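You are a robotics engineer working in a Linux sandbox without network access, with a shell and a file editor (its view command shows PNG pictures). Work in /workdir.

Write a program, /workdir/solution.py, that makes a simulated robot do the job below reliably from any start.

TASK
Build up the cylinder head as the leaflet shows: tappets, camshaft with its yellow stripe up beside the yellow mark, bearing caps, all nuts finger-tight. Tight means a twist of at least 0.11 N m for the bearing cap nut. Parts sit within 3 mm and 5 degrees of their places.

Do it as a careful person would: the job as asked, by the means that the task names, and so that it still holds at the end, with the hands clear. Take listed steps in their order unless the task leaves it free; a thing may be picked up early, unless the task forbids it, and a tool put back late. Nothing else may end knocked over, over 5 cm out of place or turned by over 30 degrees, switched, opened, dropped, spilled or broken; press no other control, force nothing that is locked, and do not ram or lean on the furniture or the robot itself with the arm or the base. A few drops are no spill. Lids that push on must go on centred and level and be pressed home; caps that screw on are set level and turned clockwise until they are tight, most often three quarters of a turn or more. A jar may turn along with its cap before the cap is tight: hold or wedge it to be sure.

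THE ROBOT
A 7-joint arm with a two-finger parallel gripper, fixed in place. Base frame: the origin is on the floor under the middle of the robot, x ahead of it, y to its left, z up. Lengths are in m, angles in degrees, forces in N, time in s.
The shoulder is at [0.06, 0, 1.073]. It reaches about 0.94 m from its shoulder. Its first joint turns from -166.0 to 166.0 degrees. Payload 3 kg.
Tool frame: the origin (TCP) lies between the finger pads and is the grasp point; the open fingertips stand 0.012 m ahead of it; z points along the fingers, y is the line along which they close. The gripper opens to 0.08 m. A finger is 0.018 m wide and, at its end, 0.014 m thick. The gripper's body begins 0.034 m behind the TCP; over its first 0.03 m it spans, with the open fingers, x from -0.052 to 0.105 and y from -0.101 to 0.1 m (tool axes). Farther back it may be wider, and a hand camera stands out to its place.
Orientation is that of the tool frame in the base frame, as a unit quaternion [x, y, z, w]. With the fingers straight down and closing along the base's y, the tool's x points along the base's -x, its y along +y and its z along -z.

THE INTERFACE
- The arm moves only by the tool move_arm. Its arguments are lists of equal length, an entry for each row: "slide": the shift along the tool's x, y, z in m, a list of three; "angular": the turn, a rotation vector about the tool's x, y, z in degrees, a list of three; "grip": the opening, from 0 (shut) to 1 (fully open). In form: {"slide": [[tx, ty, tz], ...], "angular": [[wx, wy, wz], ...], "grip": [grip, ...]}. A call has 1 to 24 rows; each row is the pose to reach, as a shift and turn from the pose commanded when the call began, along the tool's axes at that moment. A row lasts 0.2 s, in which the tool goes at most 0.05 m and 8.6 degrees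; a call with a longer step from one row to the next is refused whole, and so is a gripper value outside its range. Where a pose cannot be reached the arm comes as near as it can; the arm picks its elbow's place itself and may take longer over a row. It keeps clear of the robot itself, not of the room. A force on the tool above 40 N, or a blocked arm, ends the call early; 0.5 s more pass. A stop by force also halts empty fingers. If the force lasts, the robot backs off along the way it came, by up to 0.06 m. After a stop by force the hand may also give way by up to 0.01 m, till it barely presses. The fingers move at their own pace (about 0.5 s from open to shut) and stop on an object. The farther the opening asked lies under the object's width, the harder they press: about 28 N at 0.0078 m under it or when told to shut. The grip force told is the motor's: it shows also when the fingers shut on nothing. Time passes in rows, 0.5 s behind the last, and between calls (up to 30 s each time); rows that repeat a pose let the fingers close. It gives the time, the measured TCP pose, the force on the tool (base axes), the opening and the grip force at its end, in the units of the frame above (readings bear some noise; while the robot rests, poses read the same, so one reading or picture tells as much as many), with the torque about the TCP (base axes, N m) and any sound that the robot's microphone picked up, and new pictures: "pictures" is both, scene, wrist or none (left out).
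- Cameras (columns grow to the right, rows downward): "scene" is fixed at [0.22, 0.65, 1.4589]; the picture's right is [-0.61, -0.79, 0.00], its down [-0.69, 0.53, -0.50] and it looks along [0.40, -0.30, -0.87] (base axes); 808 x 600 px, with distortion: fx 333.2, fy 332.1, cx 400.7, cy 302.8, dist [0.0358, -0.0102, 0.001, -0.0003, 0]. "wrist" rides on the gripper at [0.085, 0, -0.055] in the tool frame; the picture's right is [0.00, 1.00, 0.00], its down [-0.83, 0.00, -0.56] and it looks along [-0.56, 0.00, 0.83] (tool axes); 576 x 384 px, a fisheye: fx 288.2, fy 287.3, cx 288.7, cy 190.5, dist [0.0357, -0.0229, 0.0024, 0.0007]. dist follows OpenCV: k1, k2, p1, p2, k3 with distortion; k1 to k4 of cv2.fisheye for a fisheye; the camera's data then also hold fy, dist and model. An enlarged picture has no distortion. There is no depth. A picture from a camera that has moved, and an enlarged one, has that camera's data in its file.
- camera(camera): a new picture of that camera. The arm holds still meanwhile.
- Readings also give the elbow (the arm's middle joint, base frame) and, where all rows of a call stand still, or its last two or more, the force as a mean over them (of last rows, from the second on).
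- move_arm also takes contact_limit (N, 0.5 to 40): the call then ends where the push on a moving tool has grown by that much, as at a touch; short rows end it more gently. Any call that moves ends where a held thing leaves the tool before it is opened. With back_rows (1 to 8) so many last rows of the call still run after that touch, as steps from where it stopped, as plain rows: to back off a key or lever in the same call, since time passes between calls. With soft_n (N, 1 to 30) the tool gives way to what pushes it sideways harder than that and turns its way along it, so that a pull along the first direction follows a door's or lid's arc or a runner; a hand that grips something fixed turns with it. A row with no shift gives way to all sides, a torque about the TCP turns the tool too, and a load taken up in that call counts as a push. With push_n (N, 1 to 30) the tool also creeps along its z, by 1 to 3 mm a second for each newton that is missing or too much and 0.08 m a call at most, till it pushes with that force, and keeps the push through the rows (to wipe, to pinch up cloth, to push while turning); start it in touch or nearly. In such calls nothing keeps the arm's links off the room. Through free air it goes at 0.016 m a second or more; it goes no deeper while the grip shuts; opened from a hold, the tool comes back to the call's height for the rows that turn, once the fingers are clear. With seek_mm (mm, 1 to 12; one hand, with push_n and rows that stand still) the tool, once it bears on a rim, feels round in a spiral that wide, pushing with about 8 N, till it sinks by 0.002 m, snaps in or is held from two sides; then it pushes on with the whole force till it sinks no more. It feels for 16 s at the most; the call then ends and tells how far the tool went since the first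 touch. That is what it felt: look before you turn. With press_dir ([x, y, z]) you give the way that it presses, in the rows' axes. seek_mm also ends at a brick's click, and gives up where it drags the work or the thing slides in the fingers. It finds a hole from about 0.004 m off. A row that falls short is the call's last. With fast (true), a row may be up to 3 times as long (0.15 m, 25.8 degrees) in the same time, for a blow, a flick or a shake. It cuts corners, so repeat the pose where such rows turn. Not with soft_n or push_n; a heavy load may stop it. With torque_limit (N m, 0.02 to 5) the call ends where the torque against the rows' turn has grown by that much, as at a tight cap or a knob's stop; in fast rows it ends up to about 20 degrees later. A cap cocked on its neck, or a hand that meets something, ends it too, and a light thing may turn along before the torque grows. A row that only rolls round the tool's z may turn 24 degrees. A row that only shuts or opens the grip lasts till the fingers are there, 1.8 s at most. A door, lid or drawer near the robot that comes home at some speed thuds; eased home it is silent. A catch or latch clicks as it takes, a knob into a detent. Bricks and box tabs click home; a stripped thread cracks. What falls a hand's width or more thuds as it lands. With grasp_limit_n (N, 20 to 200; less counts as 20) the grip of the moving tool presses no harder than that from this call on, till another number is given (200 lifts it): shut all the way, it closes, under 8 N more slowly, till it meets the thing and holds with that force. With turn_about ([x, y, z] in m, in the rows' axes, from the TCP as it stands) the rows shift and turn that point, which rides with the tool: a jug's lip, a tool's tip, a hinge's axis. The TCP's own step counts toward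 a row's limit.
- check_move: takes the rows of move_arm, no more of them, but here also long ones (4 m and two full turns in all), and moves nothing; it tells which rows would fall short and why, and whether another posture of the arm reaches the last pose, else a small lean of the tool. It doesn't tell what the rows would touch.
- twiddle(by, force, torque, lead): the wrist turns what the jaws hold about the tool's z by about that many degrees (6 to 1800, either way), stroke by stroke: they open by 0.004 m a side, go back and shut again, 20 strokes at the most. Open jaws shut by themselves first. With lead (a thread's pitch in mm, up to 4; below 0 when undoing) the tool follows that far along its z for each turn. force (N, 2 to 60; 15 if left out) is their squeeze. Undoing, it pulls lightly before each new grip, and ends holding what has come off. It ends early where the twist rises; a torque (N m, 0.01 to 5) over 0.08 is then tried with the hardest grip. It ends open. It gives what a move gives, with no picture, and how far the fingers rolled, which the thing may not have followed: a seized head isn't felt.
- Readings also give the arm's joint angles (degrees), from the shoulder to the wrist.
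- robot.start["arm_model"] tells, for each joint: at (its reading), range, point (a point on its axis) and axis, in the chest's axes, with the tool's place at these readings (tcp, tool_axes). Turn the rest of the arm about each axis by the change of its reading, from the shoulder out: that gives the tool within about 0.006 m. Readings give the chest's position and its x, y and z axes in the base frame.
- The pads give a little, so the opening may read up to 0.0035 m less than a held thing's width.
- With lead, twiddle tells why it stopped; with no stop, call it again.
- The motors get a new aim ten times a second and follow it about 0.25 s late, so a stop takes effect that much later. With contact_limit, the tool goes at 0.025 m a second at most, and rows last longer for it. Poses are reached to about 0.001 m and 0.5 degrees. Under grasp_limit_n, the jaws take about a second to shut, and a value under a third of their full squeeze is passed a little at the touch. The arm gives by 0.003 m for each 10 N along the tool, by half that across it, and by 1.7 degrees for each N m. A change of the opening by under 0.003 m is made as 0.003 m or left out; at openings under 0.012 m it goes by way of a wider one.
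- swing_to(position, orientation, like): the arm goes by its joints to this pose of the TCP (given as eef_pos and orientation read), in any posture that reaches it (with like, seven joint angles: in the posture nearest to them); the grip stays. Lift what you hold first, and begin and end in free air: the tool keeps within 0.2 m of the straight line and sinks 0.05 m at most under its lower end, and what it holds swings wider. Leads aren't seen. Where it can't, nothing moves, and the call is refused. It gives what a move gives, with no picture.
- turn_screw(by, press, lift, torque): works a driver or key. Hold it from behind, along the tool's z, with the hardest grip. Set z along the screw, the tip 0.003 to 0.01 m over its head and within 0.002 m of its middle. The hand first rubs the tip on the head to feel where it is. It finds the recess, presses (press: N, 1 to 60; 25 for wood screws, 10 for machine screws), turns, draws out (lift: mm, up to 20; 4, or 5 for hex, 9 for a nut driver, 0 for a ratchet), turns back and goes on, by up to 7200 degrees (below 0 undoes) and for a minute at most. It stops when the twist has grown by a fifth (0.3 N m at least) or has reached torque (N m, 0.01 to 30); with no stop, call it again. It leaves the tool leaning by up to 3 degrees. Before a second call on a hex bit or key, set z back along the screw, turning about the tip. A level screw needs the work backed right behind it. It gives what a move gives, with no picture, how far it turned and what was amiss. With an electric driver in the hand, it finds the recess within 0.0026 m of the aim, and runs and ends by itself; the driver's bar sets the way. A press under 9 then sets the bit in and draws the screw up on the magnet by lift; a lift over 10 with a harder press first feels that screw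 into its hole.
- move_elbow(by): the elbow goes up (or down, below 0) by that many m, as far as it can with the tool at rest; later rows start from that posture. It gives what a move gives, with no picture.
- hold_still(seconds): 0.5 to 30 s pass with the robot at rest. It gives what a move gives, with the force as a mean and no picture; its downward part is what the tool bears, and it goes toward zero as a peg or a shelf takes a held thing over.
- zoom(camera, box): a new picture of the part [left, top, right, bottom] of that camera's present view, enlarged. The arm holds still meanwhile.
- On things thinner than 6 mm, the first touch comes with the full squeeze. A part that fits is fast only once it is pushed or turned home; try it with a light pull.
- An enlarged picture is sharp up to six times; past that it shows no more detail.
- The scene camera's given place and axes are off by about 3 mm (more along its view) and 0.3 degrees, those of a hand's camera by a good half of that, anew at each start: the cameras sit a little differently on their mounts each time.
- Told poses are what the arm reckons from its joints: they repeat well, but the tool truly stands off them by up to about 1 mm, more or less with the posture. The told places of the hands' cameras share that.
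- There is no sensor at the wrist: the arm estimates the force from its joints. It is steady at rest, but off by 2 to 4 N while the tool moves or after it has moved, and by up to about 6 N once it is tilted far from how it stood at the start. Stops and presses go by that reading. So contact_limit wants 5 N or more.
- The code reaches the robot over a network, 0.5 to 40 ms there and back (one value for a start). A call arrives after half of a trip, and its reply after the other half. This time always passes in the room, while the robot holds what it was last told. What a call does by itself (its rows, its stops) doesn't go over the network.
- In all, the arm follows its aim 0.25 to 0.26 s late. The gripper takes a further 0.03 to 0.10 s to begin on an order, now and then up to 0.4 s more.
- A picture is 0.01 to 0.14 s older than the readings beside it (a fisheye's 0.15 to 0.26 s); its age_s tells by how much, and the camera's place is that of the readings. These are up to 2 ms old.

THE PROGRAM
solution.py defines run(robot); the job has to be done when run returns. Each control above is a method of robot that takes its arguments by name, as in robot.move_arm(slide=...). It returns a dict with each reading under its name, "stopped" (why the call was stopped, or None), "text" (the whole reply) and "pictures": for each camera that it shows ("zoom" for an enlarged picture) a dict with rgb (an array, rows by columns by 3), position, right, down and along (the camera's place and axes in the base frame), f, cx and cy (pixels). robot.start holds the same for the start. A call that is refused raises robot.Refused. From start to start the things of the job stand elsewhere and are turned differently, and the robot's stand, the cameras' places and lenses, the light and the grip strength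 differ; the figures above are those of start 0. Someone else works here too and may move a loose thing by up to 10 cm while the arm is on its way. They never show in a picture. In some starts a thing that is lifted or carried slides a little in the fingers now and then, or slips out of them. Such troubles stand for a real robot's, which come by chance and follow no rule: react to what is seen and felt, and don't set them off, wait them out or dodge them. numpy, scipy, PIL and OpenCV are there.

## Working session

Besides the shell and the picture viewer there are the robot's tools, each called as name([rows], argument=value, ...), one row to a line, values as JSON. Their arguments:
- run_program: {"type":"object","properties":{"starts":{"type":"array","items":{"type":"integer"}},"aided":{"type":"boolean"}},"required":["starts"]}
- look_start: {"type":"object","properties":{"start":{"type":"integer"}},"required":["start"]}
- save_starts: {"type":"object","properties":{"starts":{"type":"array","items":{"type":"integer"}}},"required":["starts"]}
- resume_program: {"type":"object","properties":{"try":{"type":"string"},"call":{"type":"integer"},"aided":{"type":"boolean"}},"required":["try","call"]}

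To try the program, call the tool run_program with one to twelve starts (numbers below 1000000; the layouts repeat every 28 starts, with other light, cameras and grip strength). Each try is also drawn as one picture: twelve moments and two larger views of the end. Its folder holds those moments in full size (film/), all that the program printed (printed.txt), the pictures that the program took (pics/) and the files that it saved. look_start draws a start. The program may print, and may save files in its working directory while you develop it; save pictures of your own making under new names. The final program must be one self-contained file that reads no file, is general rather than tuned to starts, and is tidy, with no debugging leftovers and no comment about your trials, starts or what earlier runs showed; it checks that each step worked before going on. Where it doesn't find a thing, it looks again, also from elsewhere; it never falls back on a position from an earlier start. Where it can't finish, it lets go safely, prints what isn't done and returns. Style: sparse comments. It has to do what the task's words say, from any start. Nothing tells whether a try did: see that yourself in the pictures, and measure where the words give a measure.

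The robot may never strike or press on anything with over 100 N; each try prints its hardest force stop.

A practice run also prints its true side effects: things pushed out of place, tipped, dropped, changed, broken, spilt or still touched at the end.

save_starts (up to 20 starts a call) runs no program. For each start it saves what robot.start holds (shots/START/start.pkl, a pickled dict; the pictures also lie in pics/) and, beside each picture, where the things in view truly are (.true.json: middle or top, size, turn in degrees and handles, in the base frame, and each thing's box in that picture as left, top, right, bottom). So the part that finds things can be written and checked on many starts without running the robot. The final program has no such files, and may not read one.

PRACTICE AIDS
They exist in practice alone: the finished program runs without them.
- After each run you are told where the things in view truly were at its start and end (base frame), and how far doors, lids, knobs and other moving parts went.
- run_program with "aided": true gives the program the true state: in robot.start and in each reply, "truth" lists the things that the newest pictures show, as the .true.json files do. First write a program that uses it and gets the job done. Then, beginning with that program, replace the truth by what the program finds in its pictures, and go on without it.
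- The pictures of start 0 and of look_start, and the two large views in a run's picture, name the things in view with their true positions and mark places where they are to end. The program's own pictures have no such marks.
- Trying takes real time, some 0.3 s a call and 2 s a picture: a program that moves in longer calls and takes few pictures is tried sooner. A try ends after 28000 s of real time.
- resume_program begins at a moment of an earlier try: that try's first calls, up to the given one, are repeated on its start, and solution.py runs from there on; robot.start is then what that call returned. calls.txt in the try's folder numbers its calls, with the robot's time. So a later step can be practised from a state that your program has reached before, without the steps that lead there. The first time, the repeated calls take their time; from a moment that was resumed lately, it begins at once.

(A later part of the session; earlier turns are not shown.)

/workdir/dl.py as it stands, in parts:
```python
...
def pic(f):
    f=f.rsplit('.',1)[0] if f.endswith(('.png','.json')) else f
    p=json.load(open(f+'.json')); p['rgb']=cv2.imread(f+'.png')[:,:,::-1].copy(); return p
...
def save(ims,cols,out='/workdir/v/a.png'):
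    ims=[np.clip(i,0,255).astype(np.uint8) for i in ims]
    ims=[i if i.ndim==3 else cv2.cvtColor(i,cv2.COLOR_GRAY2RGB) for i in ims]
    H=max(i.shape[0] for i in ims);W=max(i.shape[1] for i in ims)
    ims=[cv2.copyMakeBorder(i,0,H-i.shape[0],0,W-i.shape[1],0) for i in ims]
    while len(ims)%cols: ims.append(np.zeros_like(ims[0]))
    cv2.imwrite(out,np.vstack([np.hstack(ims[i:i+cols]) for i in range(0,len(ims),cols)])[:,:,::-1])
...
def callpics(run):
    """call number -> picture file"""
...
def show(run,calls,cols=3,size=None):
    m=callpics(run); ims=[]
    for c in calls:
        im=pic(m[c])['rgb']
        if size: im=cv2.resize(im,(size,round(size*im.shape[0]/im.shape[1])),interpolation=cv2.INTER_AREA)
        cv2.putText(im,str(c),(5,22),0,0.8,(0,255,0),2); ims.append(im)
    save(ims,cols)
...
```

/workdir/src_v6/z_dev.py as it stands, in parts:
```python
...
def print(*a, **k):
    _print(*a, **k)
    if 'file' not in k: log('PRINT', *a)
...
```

run_program(starts=[1027,1028,1029,1030,1031,1032,1033,1034,1035,1036])

```text
start 1027: the program ran to its end; ended at 1242 s after 741 calls; force stops 0; side effects: none; picture: runs/058_start1027/film.png
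truly, at the start (base frame, m): large silver tappet middle [0.233, 0.707, 0.757], turned -37.0 degrees; small black tappet middle [0.29, 0.664, 0.757], turned -37.0 degrees; large silver tappet middle [0.331, 0.718, 0.757], turned -37.0 degrees; small black tappet middle [0.274, 0.761, 0.757], turned -37.0 degrees; large silver tappet middle [0.316, 0.815, 0.757], turned -37.0 degrees; small black tappet middle [0.373, 0.772, 0.757], turned -37.0 degrees; camshaft middle [0.277, 0.425, 0.769], turned -42.0 degrees; bearing cap middle [0.717, 0.385, 0.754], turned -46.0 degrees; bearing cap middle [0.753, 0.345, 0.754], turned -51.0 degrees; bearing cap middle [0.789, 0.304, 0.754], turned -47.0 degrees; bearing cap nut middle [0.658, 0.331, 0.749], turned -48.0 degrees; bearing cap nut middle [0.62, 0.298, 0.749], turned -39.0 degrees; bearing cap nut middle [0.694, 0.291, 0.749], turned -31.0 degrees; bearing cap nut middle [0.656, 0.258, 0.749], turned -22.0 degrees; bearing cap nut middle [0.73, 0.251, 0.749], turned -14.0 degrees; bearing cap nut middle [0.692, 0.218, 0.749], turned -5.0 degrees
truly, at the end (base frame, m): large silver tappet middle [0.356, 0.609, 0.82], turned -82.0 degrees; large silver tappet middle [0.426, 0.538, 0.82], turned -171.0 degrees; small black tappet middle [0.397, 0.568, 0.82], turned -61.0 degrees; large silver tappet middle [0.497, 0.467, 0.82], turned -60.0 degrees; small black tappet middle [0.468, 0.497, 0.82], turned -63.0 degrees; camshaft middle [0.436, 0.528, 0.848], turned -45.0 degrees; bearing cap middle [0.447, 0.518, 0.858], turned -45.0 degrees; bearing cap middle [0.376, 0.588, 0.858], turned -45.0 degrees; bearing cap middle [0.518, 0.447, 0.858], turned -45.0 degrees; bearing cap nut middle [0.501, 0.43,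 0.874], turned -27.0 degrees; bearing cap nut middle [0.393, 0.605, 0.874], turned -86.0 degrees; bearing cap nut middle [0.464, 0.535, 0.874], turned -26.0 degrees; bearing cap nut middle [0.43, 0.501, 0.874], turned 33.0 degrees; bearing cap nut middle [0.535, 0.464, 0.874], turned -27.0 degrees; bearing cap nut middle [0.359, 0.571, 0.874], turned 33.0 degrees; tappet tray middle [0.303, 0.74, 0.746], turned -37.0 degrees

start 1028: the program ran to its end; ended at 1132 s after 664 calls; force stops 0; side effects: none; picture: runs/058_start1028/film.png
truly, at the start (base frame, m): large silver tappet middle [0.058, 0.689, 0.757], turned -79.0 degrees; small black tappet middle [0.072, 0.618, 0.757], turned -79.0 degrees; large silver tappet middle [0.139, 0.631, 0.757], turned -79.0 degrees; small black tappet middle [0.125, 0.702, 0.757], turned -79.0 degrees; large silver tappet middle [0.192, 0.715, 0.757], turned -79.0 degrees; small black tappet middle [0.206, 0.644, 0.757], turned -79.0 degrees; camshaft middle [0.274, 0.328, 0.769], turned -43.0 degrees; bearing cap middle [0.648, 0.271, 0.754], turned -50.0 degrees; bearing cap middle [0.682, 0.228, 0.754], turned -55.0 degrees; bearing cap middle [0.715, 0.186, 0.754], turned -51.0 degrees; bearing cap nut middle [0.585, 0.221, 0.749], turned -52.0 degrees; bearing cap nut middle [0.546, 0.19, 0.749], turned -43.0 degrees; bearing cap nut middle [0.619, 0.179, 0.749], turned -35.0 degrees; bearing cap nut middle [0.58, 0.148, 0.749], turned -26.0 degrees; bearing cap nut middle [0.652, 0.136, 0.749], turned -18.0 degrees; bearing cap nut middle [0.613, 0.105, 0.749], turned -9.0 degrees
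truly, at the end (base frame, m): large silver tappet middle [0.356, 0.467, 0.82], turned -102.0 degrees; small black tappet middle [0.326, 0.497, 0.82], turned -124.0 degrees; large silver tappet middle [0.285, 0.538, 0.82], turned -105.0 degrees; large silver tappet middle [0.426, 0.397, 0.82], turned -103.0 degrees; camshaft middle [0.366, 0.457, 0.848], turned -45.0 degrees; bearing cap middle [0.376, 0.447, 0.858], turned -45.0 degrees; bearing cap middle [0.306, 0.518, 0.858], turned -46.0 degrees; bearing cap middle [0.447, 0.376, 0.858], turned -45.0 degrees; bearing cap nut middle [0.43, 0.359, 0.874], turned -21.0 degrees; bearing cap nut middle [0.322, 0.535, 0.874], turned -81.0 degrees; bearing cap nut middle [0.289, 0.501, 0.874], turned -22.0 degrees; bearing cap nut middle [0.393, 0.464, 0.874], turned 39.0 degrees; bearing cap nut middle [0.464, 0.393, 0.874], turned -22.0 degrees; bearing cap nut middle [0.359, 0.43, 0.874], turned 37.0 degrees; camshaft rest middle [0.286, 0.317, 0.754], turned -43.0 degrees; tappet tray middle [0.132, 0.666, 0.746], turned -79.0 degrees

start 1029: the program ran to its end; ended at 1168 s after 697 calls; force stops 0; side effects: none; picture: runs/058_start1029/film.png
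truly, at the start (base frame, m): large silver tappet middle [0.05, 0.696, 0.757], turned -53.0 degrees; small black tappet middle [0.093, 0.639, 0.757], turned -53.0 degrees; large silver tappet middle [0.148, 0.679, 0.757], turned -53.0 degrees; small black tappet middle [0.104, 0.737, 0.757], turned -53.0 degrees; large silver tappet middle [0.159, 0.778, 0.757], turned -53.0 degrees; small black tappet middle [0.202, 0.72, 0.757], turned -53.0 degrees; camshaft middle [0.205, 0.335, 0.769], turned -40.0 degrees; bearing cap middle [0.658, 0.355, 0.754], turned -42.0 degrees; bearing cap middle [0.697, 0.317, 0.754], turned -47.0 degrees; bearing cap middle [0.736, 0.28, 0.754], turned -43.0 degrees; bearing cap nut middle [0.603, 0.297, 0.749], turned -44.0 degrees; bearing cap nut middle [0.569, 0.261, 0.749], turned -35.0 degrees; bearing cap nut middle [0.642, 0.26, 0.749], turned -27.0 degrees; bearing cap nut middle [0.607, 0.224, 0.749], turned -18.0 degrees; bearing cap nut middle [0.681, 0.222, 0.749], turned -10.0 degrees; bearing cap nut middle [0.646, 0.186, 0.749], turned -1.0 degrees
truly, at the end (base frame, m): large silver tappet middle [0.285, 0.538, 0.82], turned -97.0 degrees; small black tappet middle [0.326, 0.497, 0.82], turned -97.0 degrees; large silver tappet middle [0.426, 0.397, 0.82], turned -91.0 degrees; large silver tappet middle [0.356, 0.467, 0.82], turned -168.0 degrees; camshaft middle [0.365, 0.458, 0.848], turned -45.0 degrees; bearing cap middle [0.376, 0.447, 0.858], turned -45.0 degrees; bearing cap middle [0.305, 0.518, 0.858], turned -45.0 degrees; bearing cap middle [0.447, 0.376, 0.858], turned -45.0 degrees; bearing cap nut middle [0.393, 0.464, 0.874], turned -26.0 degrees; bearing cap nut middle [0.288, 0.501, 0.874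], turned -27.0 degrees; bearing cap nut middle [0.43, 0.359, 0.874], turned -27.0 degrees; bearing cap nut middle [0.322, 0.535, 0.874], turned 35.0 degrees; bearing cap nut middle [0.464, 0.393, 0.874], turned 32.0 degrees; bearing cap nut middle [0.359, 0.43, 0.874], turned 33.0 degrees; cylinder head leaflet middle [0.494, 0.718, 0.873], turned -45.0 degrees; camshaft rest middle [0.218, 0.326, 0.754], turned -40.0 degrees

start 1030: the program ran to its end; ended at 1171 s after 703 calls; force stops 0; side effects: none; picture: runs/058_start1030/film.png
truly, at the start (base frame, m): large silver tappet middle [0.088, 0.507, 0.757], turned -57.0 degrees; small black tappet middle [0.128, 0.447, 0.757], turned -57.0 degrees; large silver tappet middle [0.185, 0.485, 0.757], turned -57.0 degrees; small black tappet middle [0.145, 0.545, 0.757], turned -57.0 degrees; large silver tappet middle [0.202, 0.582, 0.757], turned -57.0 degrees; small black tappet middle [0.241, 0.522, 0.757], turned -57.0 degrees; camshaft middle [0.352, 0.232, 0.769], turned -43.0 degrees; bearing cap middle [0.682, 0.225, 0.754], turned -48.0 degrees; bearing cap middle [0.717, 0.183, 0.754], turned -53.0 degrees; bearing cap middle [0.751, 0.142, 0.754], turned -49.0 degrees; bearing cap nut middle [0.621, 0.173, 0.749], turned -50.0 degrees; bearing cap nut middle [0.583, 0.141, 0.749], turned -41.0 degrees; bearing cap nut middle [0.656, 0.132, 0.749], turned -33.0 degrees; bearing cap nut middle [0.617, 0.1, 0.749], turned -24.0 degrees; bearing cap nut middle [0.69, 0.091, 0.749], turned -16.0 degrees; bearing cap nut middle [0.652, 0.059, 0.749], turned -7.0 degrees
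truly, at the end (base frame, m): large silver tappet middle [0.356, 0.468, 0.82], turned -107.0 degrees; small black tappet middle [0.397, 0.426, 0.82], turned -92.0 degrees; large silver tappet middle [0.497, 0.326, 0.82], turned -131.0 degrees; small black tappet middle [0.467, 0.356, 0.82], turned -93.0 degrees; large silver tappet middle [0.426, 0.397, 0.82], turned -90.0 degrees; small black tappet middle [0.538, 0.285, 0.82], turned 80.0 degrees; camshaft middle [0.436, 0.387, 0.848], turned -45.0 degrees; bearing cap middle [0.376, 0.447, 0.858], turned -45.0 degrees; bearing cap middle [0.518, 0.306, 0.858], turned -45.0 degrees; bearing cap middle [0.447, 0.376, 0.858], turned -45.0 degrees; bearing cap nut middle [0.501, 0.288, 0.874], turned -27.0 degrees; bearing cap nut middle [0.393, 0.464, 0.874], turned -86.0 degrees; bearing cap nut middle [0.359, 0.43, 0.874], turned -26.0 degrees; bearing cap nut middle [0.464, 0.393, 0.874], turned -25.0 degrees; bearing cap nut middle [0.535, 0.322, 0.874], turned 35.0 degrees; bearing cap nut middle [0.43, 0.359, 0.874], turned 35.0 degrees
nut 2: a nut slipped out of the fingers

start 1031: the program ran to its end; ended at 912 s after 454 calls; force stops 0; side effects: ch tappet on the floor; picture: runs/058_start1031/film.png
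truly, at the start (base frame, m): large silver tappet middle [0.09, 0.562, 0.757], turned -49.0 degrees; small black tappet middle [0.137, 0.508, 0.757], turned -49.0 degrees; large silver tappet middle [0.189, 0.552, 0.757], turned -49.0 degrees; small black tappet middle [0.141, 0.607, 0.757], turned -49.0 degrees; large silver tappet middle [0.192, 0.651, 0.757], turned -49.0 degrees; small black tappet middle [0.24, 0.597, 0.757], turned -49.0 degrees; camshaft middle [0.375, 0.284, 0.769], turned -35.0 degrees; bearing cap middle [0.743, 0.224, 0.754], turned -40.0 degrees; bearing cap middle [0.783, 0.188, 0.754], turned -45.0 degrees; bearing cap middle [0.823, 0.152, 0.754], turned -41.0 degrees; bearing cap nut middle [0.69, 0.165, 0.749], turned -42.0 degrees; bearing cap nut middle [0.656, 0.128, 0.749], turned -33.0 degrees; bearing cap nut middle [0.73, 0.129, 0.749], turned -25.0 degrees; bearing cap nut middle [0.696, 0.092, 0.749], turned -16.0 degrees; bearing cap nut middle [0.77, 0.093, 0.749], turned -8.0 degrees; bearing cap nut middle [0.737, 0.056, 0.749], turned 1.0 degrees
truly, at the end (base frame, m): large silver tappet middle [0.391, 0.503, 0.82], turned -93.0 degrees; small black tappet middle [0.432, 0.462, 0.82], turned -86.0 degrees; large silver tappet middle [0.462, 0.432, 0.82], turned -84.0 degrees; small black tappet middle [0.503, 0.391, 0.82], turned -87.0 degrees; large silver tappet middle [0.532, 0.361, 0.82], turned -84.0 degrees; small black tappet middle [0.241, 0.21, 0.014], turned 141.0 degrees; camshaft middle [0.375, 0.284, 0.769], turned -35.0 degrees; bearing cap middle [0.743, 0.224, 0.754], turned -40.0 degrees; bearing cap middle [0.783, 0.188, 0.754], turned -45.0 degrees; bearing cap middle [0.823, 0.152, 0.754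], turned -41.0 degrees; bearing cap nut middle [0.69, 0.165, 0.749], turned -42.0 degrees; bearing cap nut middle [0.656, 0.128, 0.749], turned -33.0 degrees; bearing cap nut middle [0.73, 0.129, 0.749], turned -25.0 degrees; bearing cap nut middle [0.696, 0.092, 0.749], turned -16.0 degrees; bearing cap nut middle [0.77, 0.093, 0.749], turned -8.0 degrees; bearing cap nut middle [0.737, 0.056, 0.749], turned 1.0 degrees
small tappet 3: a small tappet slipped out of the fingers
Stopped: no small tappet could be taken. Not done: small tappet 3, camshaft, bearing cap 1, bearing cap 2, bearing cap 3, nut 1, nut 2, nut 3, nut 4, nut 5, nut 6, going round the nuts.

start 1032: the program ran to its end; ended at 1255 s after 776 calls; force stops 0; side effects: none; picture: runs/058_start1032/film.png
truly, at the start (base frame, m): large silver tappet middle [0.259, 0.675, 0.757], turned -15.0 degrees; small black tappet middle [0.328, 0.656, 0.757], turned -15.0 degrees; large silver tappet middle [0.346, 0.721, 0.757], turned -15.0 degrees; small black tappet middle [0.277, 0.74, 0.757], turned -15.0 degrees; large silver tappet middle [0.295, 0.806, 0.757], turned -15.0 degrees; small black tappet middle [0.365, 0.787, 0.757], turned -15.0 degrees; camshaft middle [0.391, 0.357, 0.769], turned -52.0 degrees; bearing cap middle [0.775, 0.341, 0.754], turned -57.0 degrees; bearing cap middle [0.803, 0.295, 0.754], turned -62.0 degrees; bearing cap middle [0.831, 0.248, 0.754], turned -58.0 degrees; bearing cap nut middle [0.707, 0.3, 0.749], turned -59.0 degrees; bearing cap nut middle [0.664, 0.274, 0.749], turned -50.0 degrees; bearing cap nut middle [0.735, 0.254, 0.749], turned -42.0 degrees; bearing cap nut middle [0.692, 0.228, 0.749], turned -33.0 degrees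; bearing cap nut middle [0.762, 0.207, 0.749], turned -25.0 degrees; bearing cap nut middle [0.72, 0.182, 0.749], turned -16.0 degrees
truly, at the end (base frame, m): large silver tappet middle [0.426, 0.609, 0.82], turned -9.0 degrees; small black tappet middle [0.538, 0.497, 0.82], turned 131.0 degrees; large silver tappet middle [0.497, 0.538, 0.82], turned -150.0 degrees; small black tappet middle [0.467, 0.568, 0.82], turned -40.0 degrees; large silver tappet middle [0.568, 0.467, 0.82], turned -40.0 degrees; small black tappet middle [0.609, 0.426, 0.82], turned -35.0 degrees; camshaft middle [0.507, 0.528, 0.848], turned -45.0 degrees; bearing cap middle [0.518, 0.518, 0.858], turned -45.0 degrees; bearing cap middle [0.447, 0.588, 0.858], turned -45.0 degrees; bearing cap middle [0.589, 0.447, 0.858], turned -45.0 degrees; bearing cap nut middle [0.43, 0.571, 0.874], turned -26.0 degrees; bearing cap nut middle [0.535, 0.535, 0.874], turned -85.0 degrees; bearing cap nut middle [0.605, 0.464, 0.874], turned -26.0 degrees; bearing cap nut middle [0.571, 0.43, 0.874], turned 34.0 degrees; bearing cap nut middle [0.464, 0.605, 0.874], turned -26.0 degrees; bearing cap nut middle [0.501, 0.501, 0.874], turned 34.0 degrees

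start 1033: the program ran to its end; ended at 1213 s after 710 calls; force stops 0; side effects: none; picture: runs/058_start1033/film.png
truly, at the start (base frame, m): large silver tappet middle [0.199, 0.712, 0.757], turned -45.0 degrees; small black tappet middle [0.25, 0.661, 0.757], turned -45.0 degrees; large silver tappet middle [0.298, 0.71, 0.757], turned -45.0 degrees; small black tappet middle [0.247, 0.76, 0.757], turned -45.0 degrees; large silver tappet middle [0.295, 0.809, 0.757], turned -45.0 degrees; small black tappet middle [0.346, 0.758, 0.757], turned -45.0 degrees; camshaft middle [0.332, 0.302, 0.769], turned -47.0 degrees; bearing cap middle [0.624, 0.212, 0.754], turned -41.0 degrees; bearing cap middle [0.664, 0.175, 0.754], turned -46.0 degrees; bearing cap middle [0.703, 0.138, 0.754], turned -42.0 degrees; bearing cap nut middle [0.57, 0.153, 0.749], turned -43.0 degrees; bearing cap nut middle [0.536, 0.116, 0.749], turned -34.0 degrees; bearing cap nut middle [0.61, 0.116, 0.749], turned -26.0 degrees; bearing cap nut middle [0.576, 0.08, 0.749], turned -17.0 degrees; bearing cap nut middle [0.649, 0.08, 0.749], turned -9.0 degrees; bearing cap nut middle [0.615, 0.043, 0.749], turned 0.0 degrees
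truly, at the end (base frame, m): large silver tappet middle [0.356, 0.538, 0.82], turned -80.0 degrees; small black tappet middle [0.397, 0.497, 0.82], turned -70.0 degrees; large silver tappet middle [0.426, 0.468, 0.82], turned -78.0 degrees; small black tappet middle [0.467, 0.426, 0.82], turned -80.0 degrees; large silver tappet middle [0.497, 0.397, 0.82], turned -66.0 degrees; small black tappet middle [0.538, 0.356, 0.82], turned -67.0 degrees; camshaft middle [0.436, 0.457, 0.848], turned -45.0 degrees; bearing cap middle [0.447, 0.447, 0.858], turned -45.0 degrees; bearing cap middle [0.376, 0.517, 0.858], turned -45.0 degrees; bearing cap middle [0.518, 0.377, 0.858], turned -45.0 degrees; bearing cap nut middle [0.393, 0.535, 0.874], turned -32.0 degrees; bearing cap nut middle [0.359, 0.501, 0.874], turned 28.0 degrees; bearing cap nut middle [0.501, 0.359, 0.874], turned -32.0 degrees; bearing cap nut middle [0.464, 0.464, 0.874], turned 28.0 degrees; bearing cap nut middle [0.535, 0.393, 0.874], turned 29.0 degrees; bearing cap nut middle [0.43, 0.43, 0.874], turned 27.0 degrees

start 1034: the program ran to its end; ended at 1225 s after 741 calls; force stops 0; side effects: none; picture: runs/058_start1034/film.png
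truly, at the start (base frame, m): large silver tappet middle [0.603, 0.51, 0.757], turned -105.0 degrees; small black tappet middle [0.585, 0.44, 0.757], turned -105.0 degrees; large silver tappet middle [0.651, 0.423, 0.757], turned -105.0 degrees; small black tappet middle [0.669, 0.493, 0.757], turned -105.0 degrees; large silver tappet middle [0.735, 0.476, 0.757], turned -105.0 degrees; small black tappet middle [0.717, 0.406, 0.757], turned -105.0 degrees; camshaft middle [0.546, 0.138, 0.769], turned -78.0 degrees; bearing cap middle [0.849, -0.213, 0.754], turned -94.0 degrees; bearing cap middle [0.843, -0.266, 0.754], turned -99.0 degrees; bearing cap middle [0.838, -0.32, 0.754], turned -95.0 degrees; bearing cap nut middle [0.769, -0.205, 0.749], turned -96.0 degrees; bearing cap nut middle [0.72, -0.2, 0.749], turned -87.0 degrees; bearing cap nut middle [0.764, -0.258, 0.749], turned -79.0 degrees; bearing cap nut middle [0.714, -0.253, 0.749], turned -70.0 degrees; bearing cap nut middle [0.758, -0.312, 0.749], turned -62.0 degrees; bearing cap nut middle [0.709, -0.307, 0.749], turned -53.0 degrees
truly, at the end (base frame, m): large silver tappet middle [0.732, 0.129, 0.82], turned -144.0 degrees; small black tappet middle [0.732, 0.171, 0.82], turned -144.0 degrees; large silver tappet middle [0.732, 0.229, 0.82], turned -145.0 degrees; small black tappet middle [0.732, -0.029, 0.82], turned -144.0 degrees; large silver tappet middle [0.732, 0.029, 0.82], turned -149.0 degrees; small black tappet middle [0.732, 0.071, 0.82], turned -134.0 degrees; camshaft middle [0.732, 0.115, 0.848], turned -90.0 degrees; bearing cap middle [0.732, 0.101, 0.858], turned -90.0 degrees; bearing cap middle [0.732, 0.2, 0.858], turned -90.0 degrees; bearing cap middle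 [0.732, 0.0, 0.858], turned -90.0 degrees; bearing cap nut middle [0.708, 0.2, 0.874], turned -70.0 degrees; bearing cap nut middle [0.756, 0.1, 0.874], turned -129.0 degrees; bearing cap nut middle [0.756, 0.0, 0.874], turned -70.0 degrees; bearing cap nut middle [0.708, 0.0, 0.874], turned -11.0 degrees; bearing cap nut middle [0.756, 0.2, 0.874], turned -69.0 degrees; bearing cap nut middle [0.708, 0.1, 0.874], turned -10.0 degrees

start 1035: the program ran to its end; ended at 1140 s after 697 calls; force stops 0; side effects: none; picture: runs/058_start1035/film.png
truly, at the start (base frame, m): large silver tappet middle [0.118, 0.628, 0.757], turned -64.0 degrees; small black tappet middle [0.149, 0.563, 0.757], turned -64.0 degrees; large silver tappet middle [0.211, 0.593, 0.757], turned -64.0 degrees; small black tappet middle [0.179, 0.658, 0.757], turned -64.0 degrees; large silver tappet middle [0.24, 0.687, 0.757], turned -64.0 degrees; small black tappet middle [0.272, 0.623, 0.757], turned -64.0 degrees; camshaft middle [0.323, 0.292, 0.769], turned -48.0 degrees; bearing cap middle [0.646, 0.266, 0.754], turned -45.0 degrees; bearing cap middle [0.683, 0.226, 0.754], turned -50.0 degrees; bearing cap middle [0.72, 0.187, 0.754], turned -46.0 degrees; bearing cap nut middle [0.588, 0.212, 0.749], turned -47.0 degrees; bearing cap nut middle [0.551, 0.178, 0.749], turned -38.0 degrees; bearing cap nut middle [0.624, 0.172, 0.749], turned -30.0 degrees; bearing cap nut middle [0.587, 0.138, 0.749], turned -21.0 degrees; bearing cap nut middle [0.661, 0.132, 0.749], turned -13.0 degrees; bearing cap nut middle [0.624, 0.099, 0.749], turned -4.0 degrees
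truly, at the end (base frame, m): large silver tappet middle [0.356, 0.538, 0.82], turned -97.0 degrees; small black tappet middle [0.397, 0.497, 0.82], turned -98.0 degrees; large silver tappet middle [0.426, 0.468, 0.82], turned -109.0 degrees; small black tappet middle [0.467, 0.426, 0.82], turned -101.0 degrees; large silver tappet middle [0.497, 0.397, 0.82], turned -99.0 degrees; camshaft middle [0.436, 0.457, 0.848], turned -45.0 degrees; bearing cap middle [0.447, 0.447, 0.858], turned -45.0 degrees; bearing cap middle [0.376, 0.518, 0.858], turned -45.0 degrees; bearing cap middle [0.517, 0.376, 0.858], turned -45.0 degrees; bearing cap nut middle [0.393, 0.535, 0.874], turned -32.0 degrees; bearing cap nut middle [0.501, 0.359, 0.874], turned -31.0 degrees; bearing cap nut middle [0.464, 0.464, 0.874], turned -31.0 degrees; bearing cap nut middle [0.43, 0.43, 0.874], turned 28.0 degrees; bearing cap nut middle [0.535, 0.393, 0.874], turned 29.0 degrees; bearing cap nut middle [0.359, 0.501, 0.874], turned 29.0 degrees; tappet tray middle [0.195, 0.625, 0.746], turned -64.0 degrees

start 1036: the program ran to its end; ended at 1272 s after 745 calls; force stops 0; side effects: none; picture: runs/058_start1036/film.png
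truly, at the start (base frame, m): large silver tappet middle [0.213, 0.701, 0.757], turned -28.0 degrees; small black tappet middle [0.277, 0.666, 0.757], turned -28.0 degrees; large silver tappet middle [0.309, 0.726, 0.757], turned -28.0 degrees; small black tappet middle [0.246, 0.76, 0.757], turned -28.0 degrees; large silver tappet middle [0.278, 0.82, 0.757], turned -28.0 degrees; small black tappet middle [0.341, 0.786, 0.757], turned -28.0 degrees; camshaft middle [0.39, 0.424, 0.769], turned -55.0 degrees; bearing cap middle [0.747, 0.356, 0.754], turned -31.0 degrees; bearing cap middle [0.792, 0.327, 0.754], turned -36.0 degrees; bearing cap middle [0.838, 0.298, 0.754], turned -32.0 degrees; bearing cap nut middle [0.704, 0.289, 0.749], turned -33.0 degrees; bearing cap nut middle [0.677, 0.247, 0.749], turned -24.0 degrees; bearing cap nut middle [0.749, 0.26, 0.749], turned -16.0 degrees; bearing cap nut middle [0.722, 0.218, 0.749], turned -7.0 degrees; bearing cap nut middle [0.795, 0.231, 0.749], turned 1.0 degrees; bearing cap nut middle [0.767, 0.189, 0.749], turned 10.0 degrees
truly, at the end (base frame, m): large silver tappet middle [0.427, 0.609, 0.82], turned -87.0 degrees; small black tappet middle [0.467, 0.568, 0.82], turned -73.0 degrees; large silver tappet middle [0.497, 0.538, 0.82], turned -84.0 degrees; small black tappet middle [0.538, 0.497, 0.82], turned -68.0 degrees; large silver tappet middle [0.568, 0.467, 0.82], turned -62.0 degrees; camshaft middle [0.507, 0.528, 0.848], turned -45.0 degrees; bearing cap middle [0.518, 0.517, 0.858], turned -45.0 degrees; bearing cap middle [0.447, 0.588, 0.858], turned -45.0 degrees; bearing cap middle [0.588, 0.446, 0.858], turned -45.0 degrees; bearing cap nut middle [0.464, 0.605, 0.874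], turned -30.0 degrees; bearing cap nut middle [0.43, 0.571, 0.874], turned 30.0 degrees; bearing cap nut middle [0.571, 0.43, 0.874], turned -31.0 degrees; bearing cap nut middle [0.501, 0.501, 0.874], turned 30.0 degrees; bearing cap nut middle [0.605, 0.464, 0.874], turned 31.0 degrees; bearing cap nut middle [0.535, 0.535, 0.874], turned 30.0 degrees; camshaft rest middle [0.399, 0.412, 0.754], turned -55.0 degrees
```

```bash
cd /workdir && sed -n 98,126p runs/058_start1031/calls.txt | tr '\n' ';'; echo; cat > t35.py <<'EOF'
from dl import *
run='058_start1031'; m=callpics(run)
cs=[c for c in sorted(m) if 95<c<125]
for c in cs: print(c, os.path.basename(m[c]), np.round(pic(m[c])['position'],3))
show(run,cs[:8],4,320)
EOF
python3 t35.py
```

```text
98 178.9 s zoom;99 182.8 s move_arm;100 182.8 s zoom;101 184.1 s move_arm;102 186.2 s move_arm;103 187.5 s move_arm;104 189.0 s move_arm;105 190.5 s move_arm;106 191.4 s move_arm;107 195.6 s move_arm;108 195.6 s zoom;109 201.3 s move_arm;110 201.4 s camera;111 203.6 s move_arm;112 207.7 s swing_to;113 210.9 s move_arm;114 210.9 s camera;115 213.8 s move_arm;116 213.8 s camera;117 216.8 s move_arm;118 216.8 s camera;119 219.7 s move_arm;120 219.8 s camera;121 222.7 s move_arm;122 222.7 s camera;123 227.6 s move_arm;124 229.9 s swing_to;125 235.2 s move_arm;126 237.5 s move_arm;
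98 119_zoom.png [0.563 0.332 0.937]
100 122_zoom.png [0.319 0.57  0.872]
108 131_zoom.png [0.28  0.558 1.079]
110 133_wrist.png [-0.088  0.59   1.162]
114 138_wrist.png [0.196 0.592 1.163]
116 140_wrist.png [0.449 0.467 1.162]
118 142_wrist.png [0.619 0.239 1.162]
120 145_wrist.png [ 0.664 -0.041  1.161]
122 147_wrist.png [ 0.579 -0.311  1.162]
```

View /workdir/v/a.png

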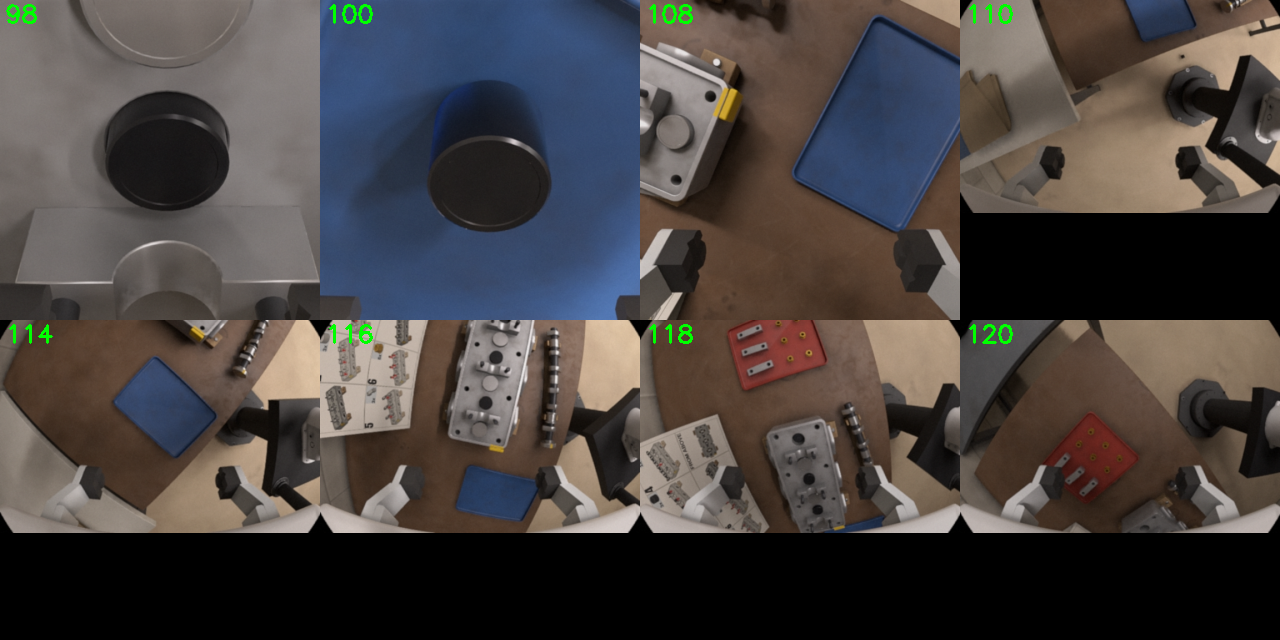

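View /workdir/runs/058_start1031/film.png

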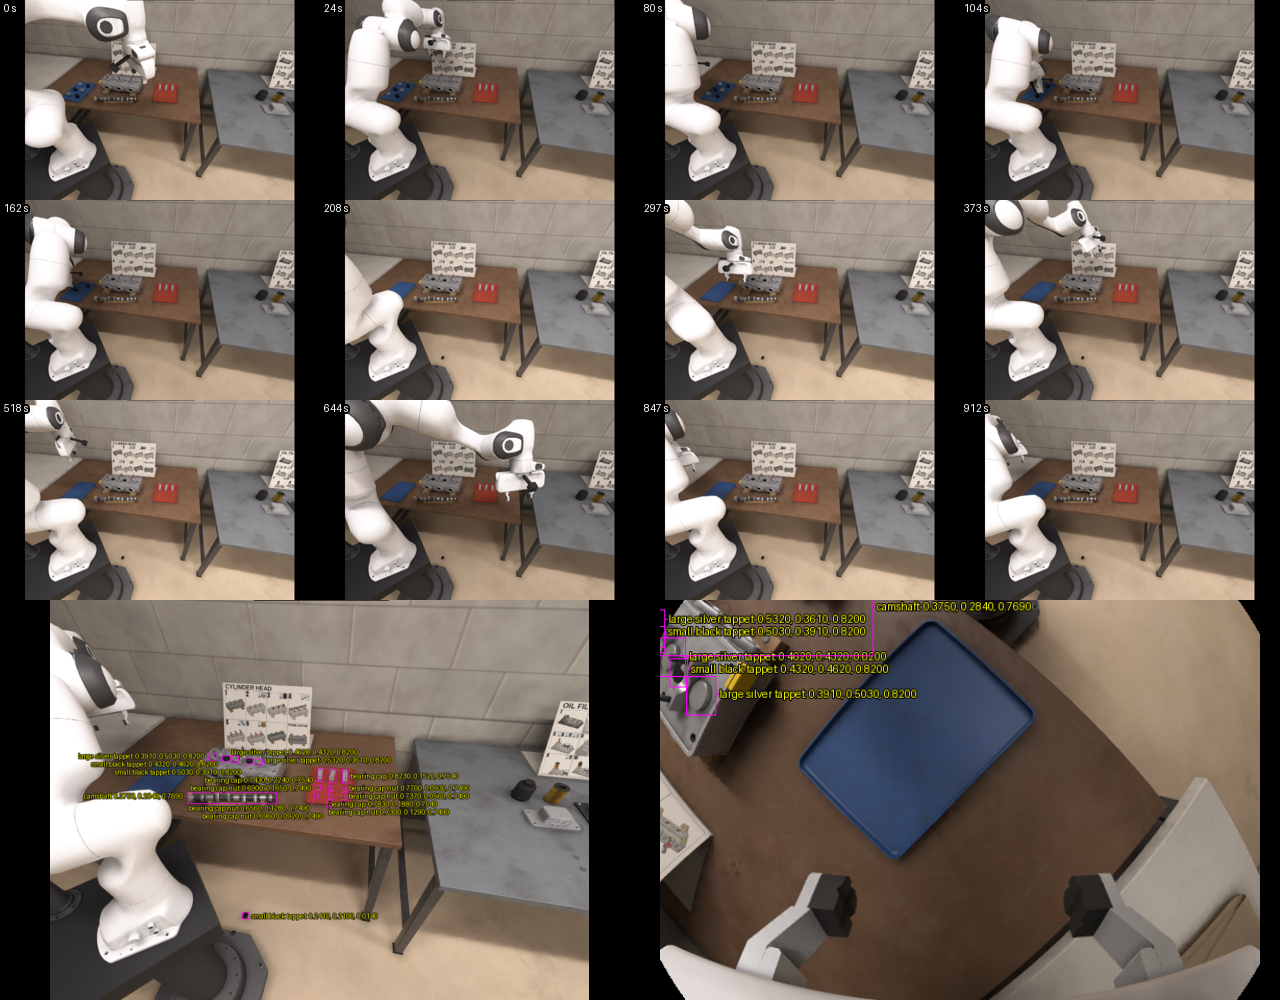

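```bash
cd /workdir && cmp solution.py final_v6.py && cmp solution.py runs/058_start1036/solution.py && echo "final file is the tested one"; cat > t36.py <<'EOF'
from dl import *
ims=[]
for r in sorted(glob.glob('/workdir/runs/058_*')):
    run=os.path.basename(r)
    if run.endswith('1031'): continue
    m=callpics(run); cs=sorted(m)
    last=[c for c in cs if 'wrist' in m[c] and c<260][-1]
    wide,close=[c for c in cs if c>last][:2]
    a=pic(m[wide])['rgb']; h=a.shape[0]; a=a[int(h*.28):int(h*.72)]
    a=cv2.resize(a,(450,198),interpolation=cv2.INTER_AREA)
    b=cv2.resize(pic(m[close])['rgb'],(198,198),interpolation=cv2.INTER_AREA)
    im=np.hstack([a,b]); cv2.putText(im,run[-4:],(5,20),0,0.7,(0,255,0),2); ims.append(im)
save(ims,2)
EOF
python3 t36.py
```

```text
final file is the tested one
```

View /workdir/v/a.png

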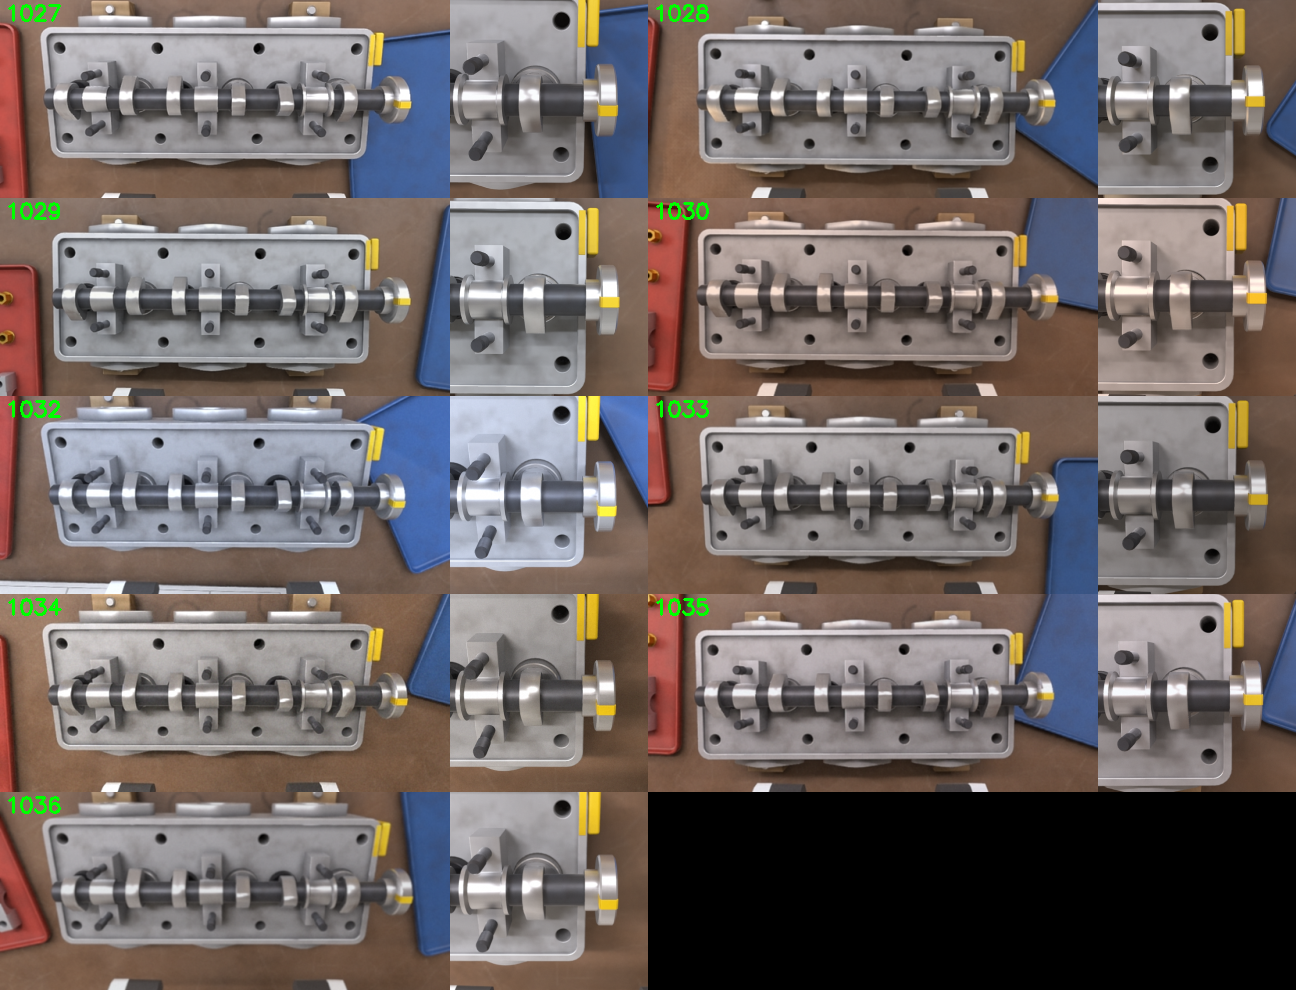

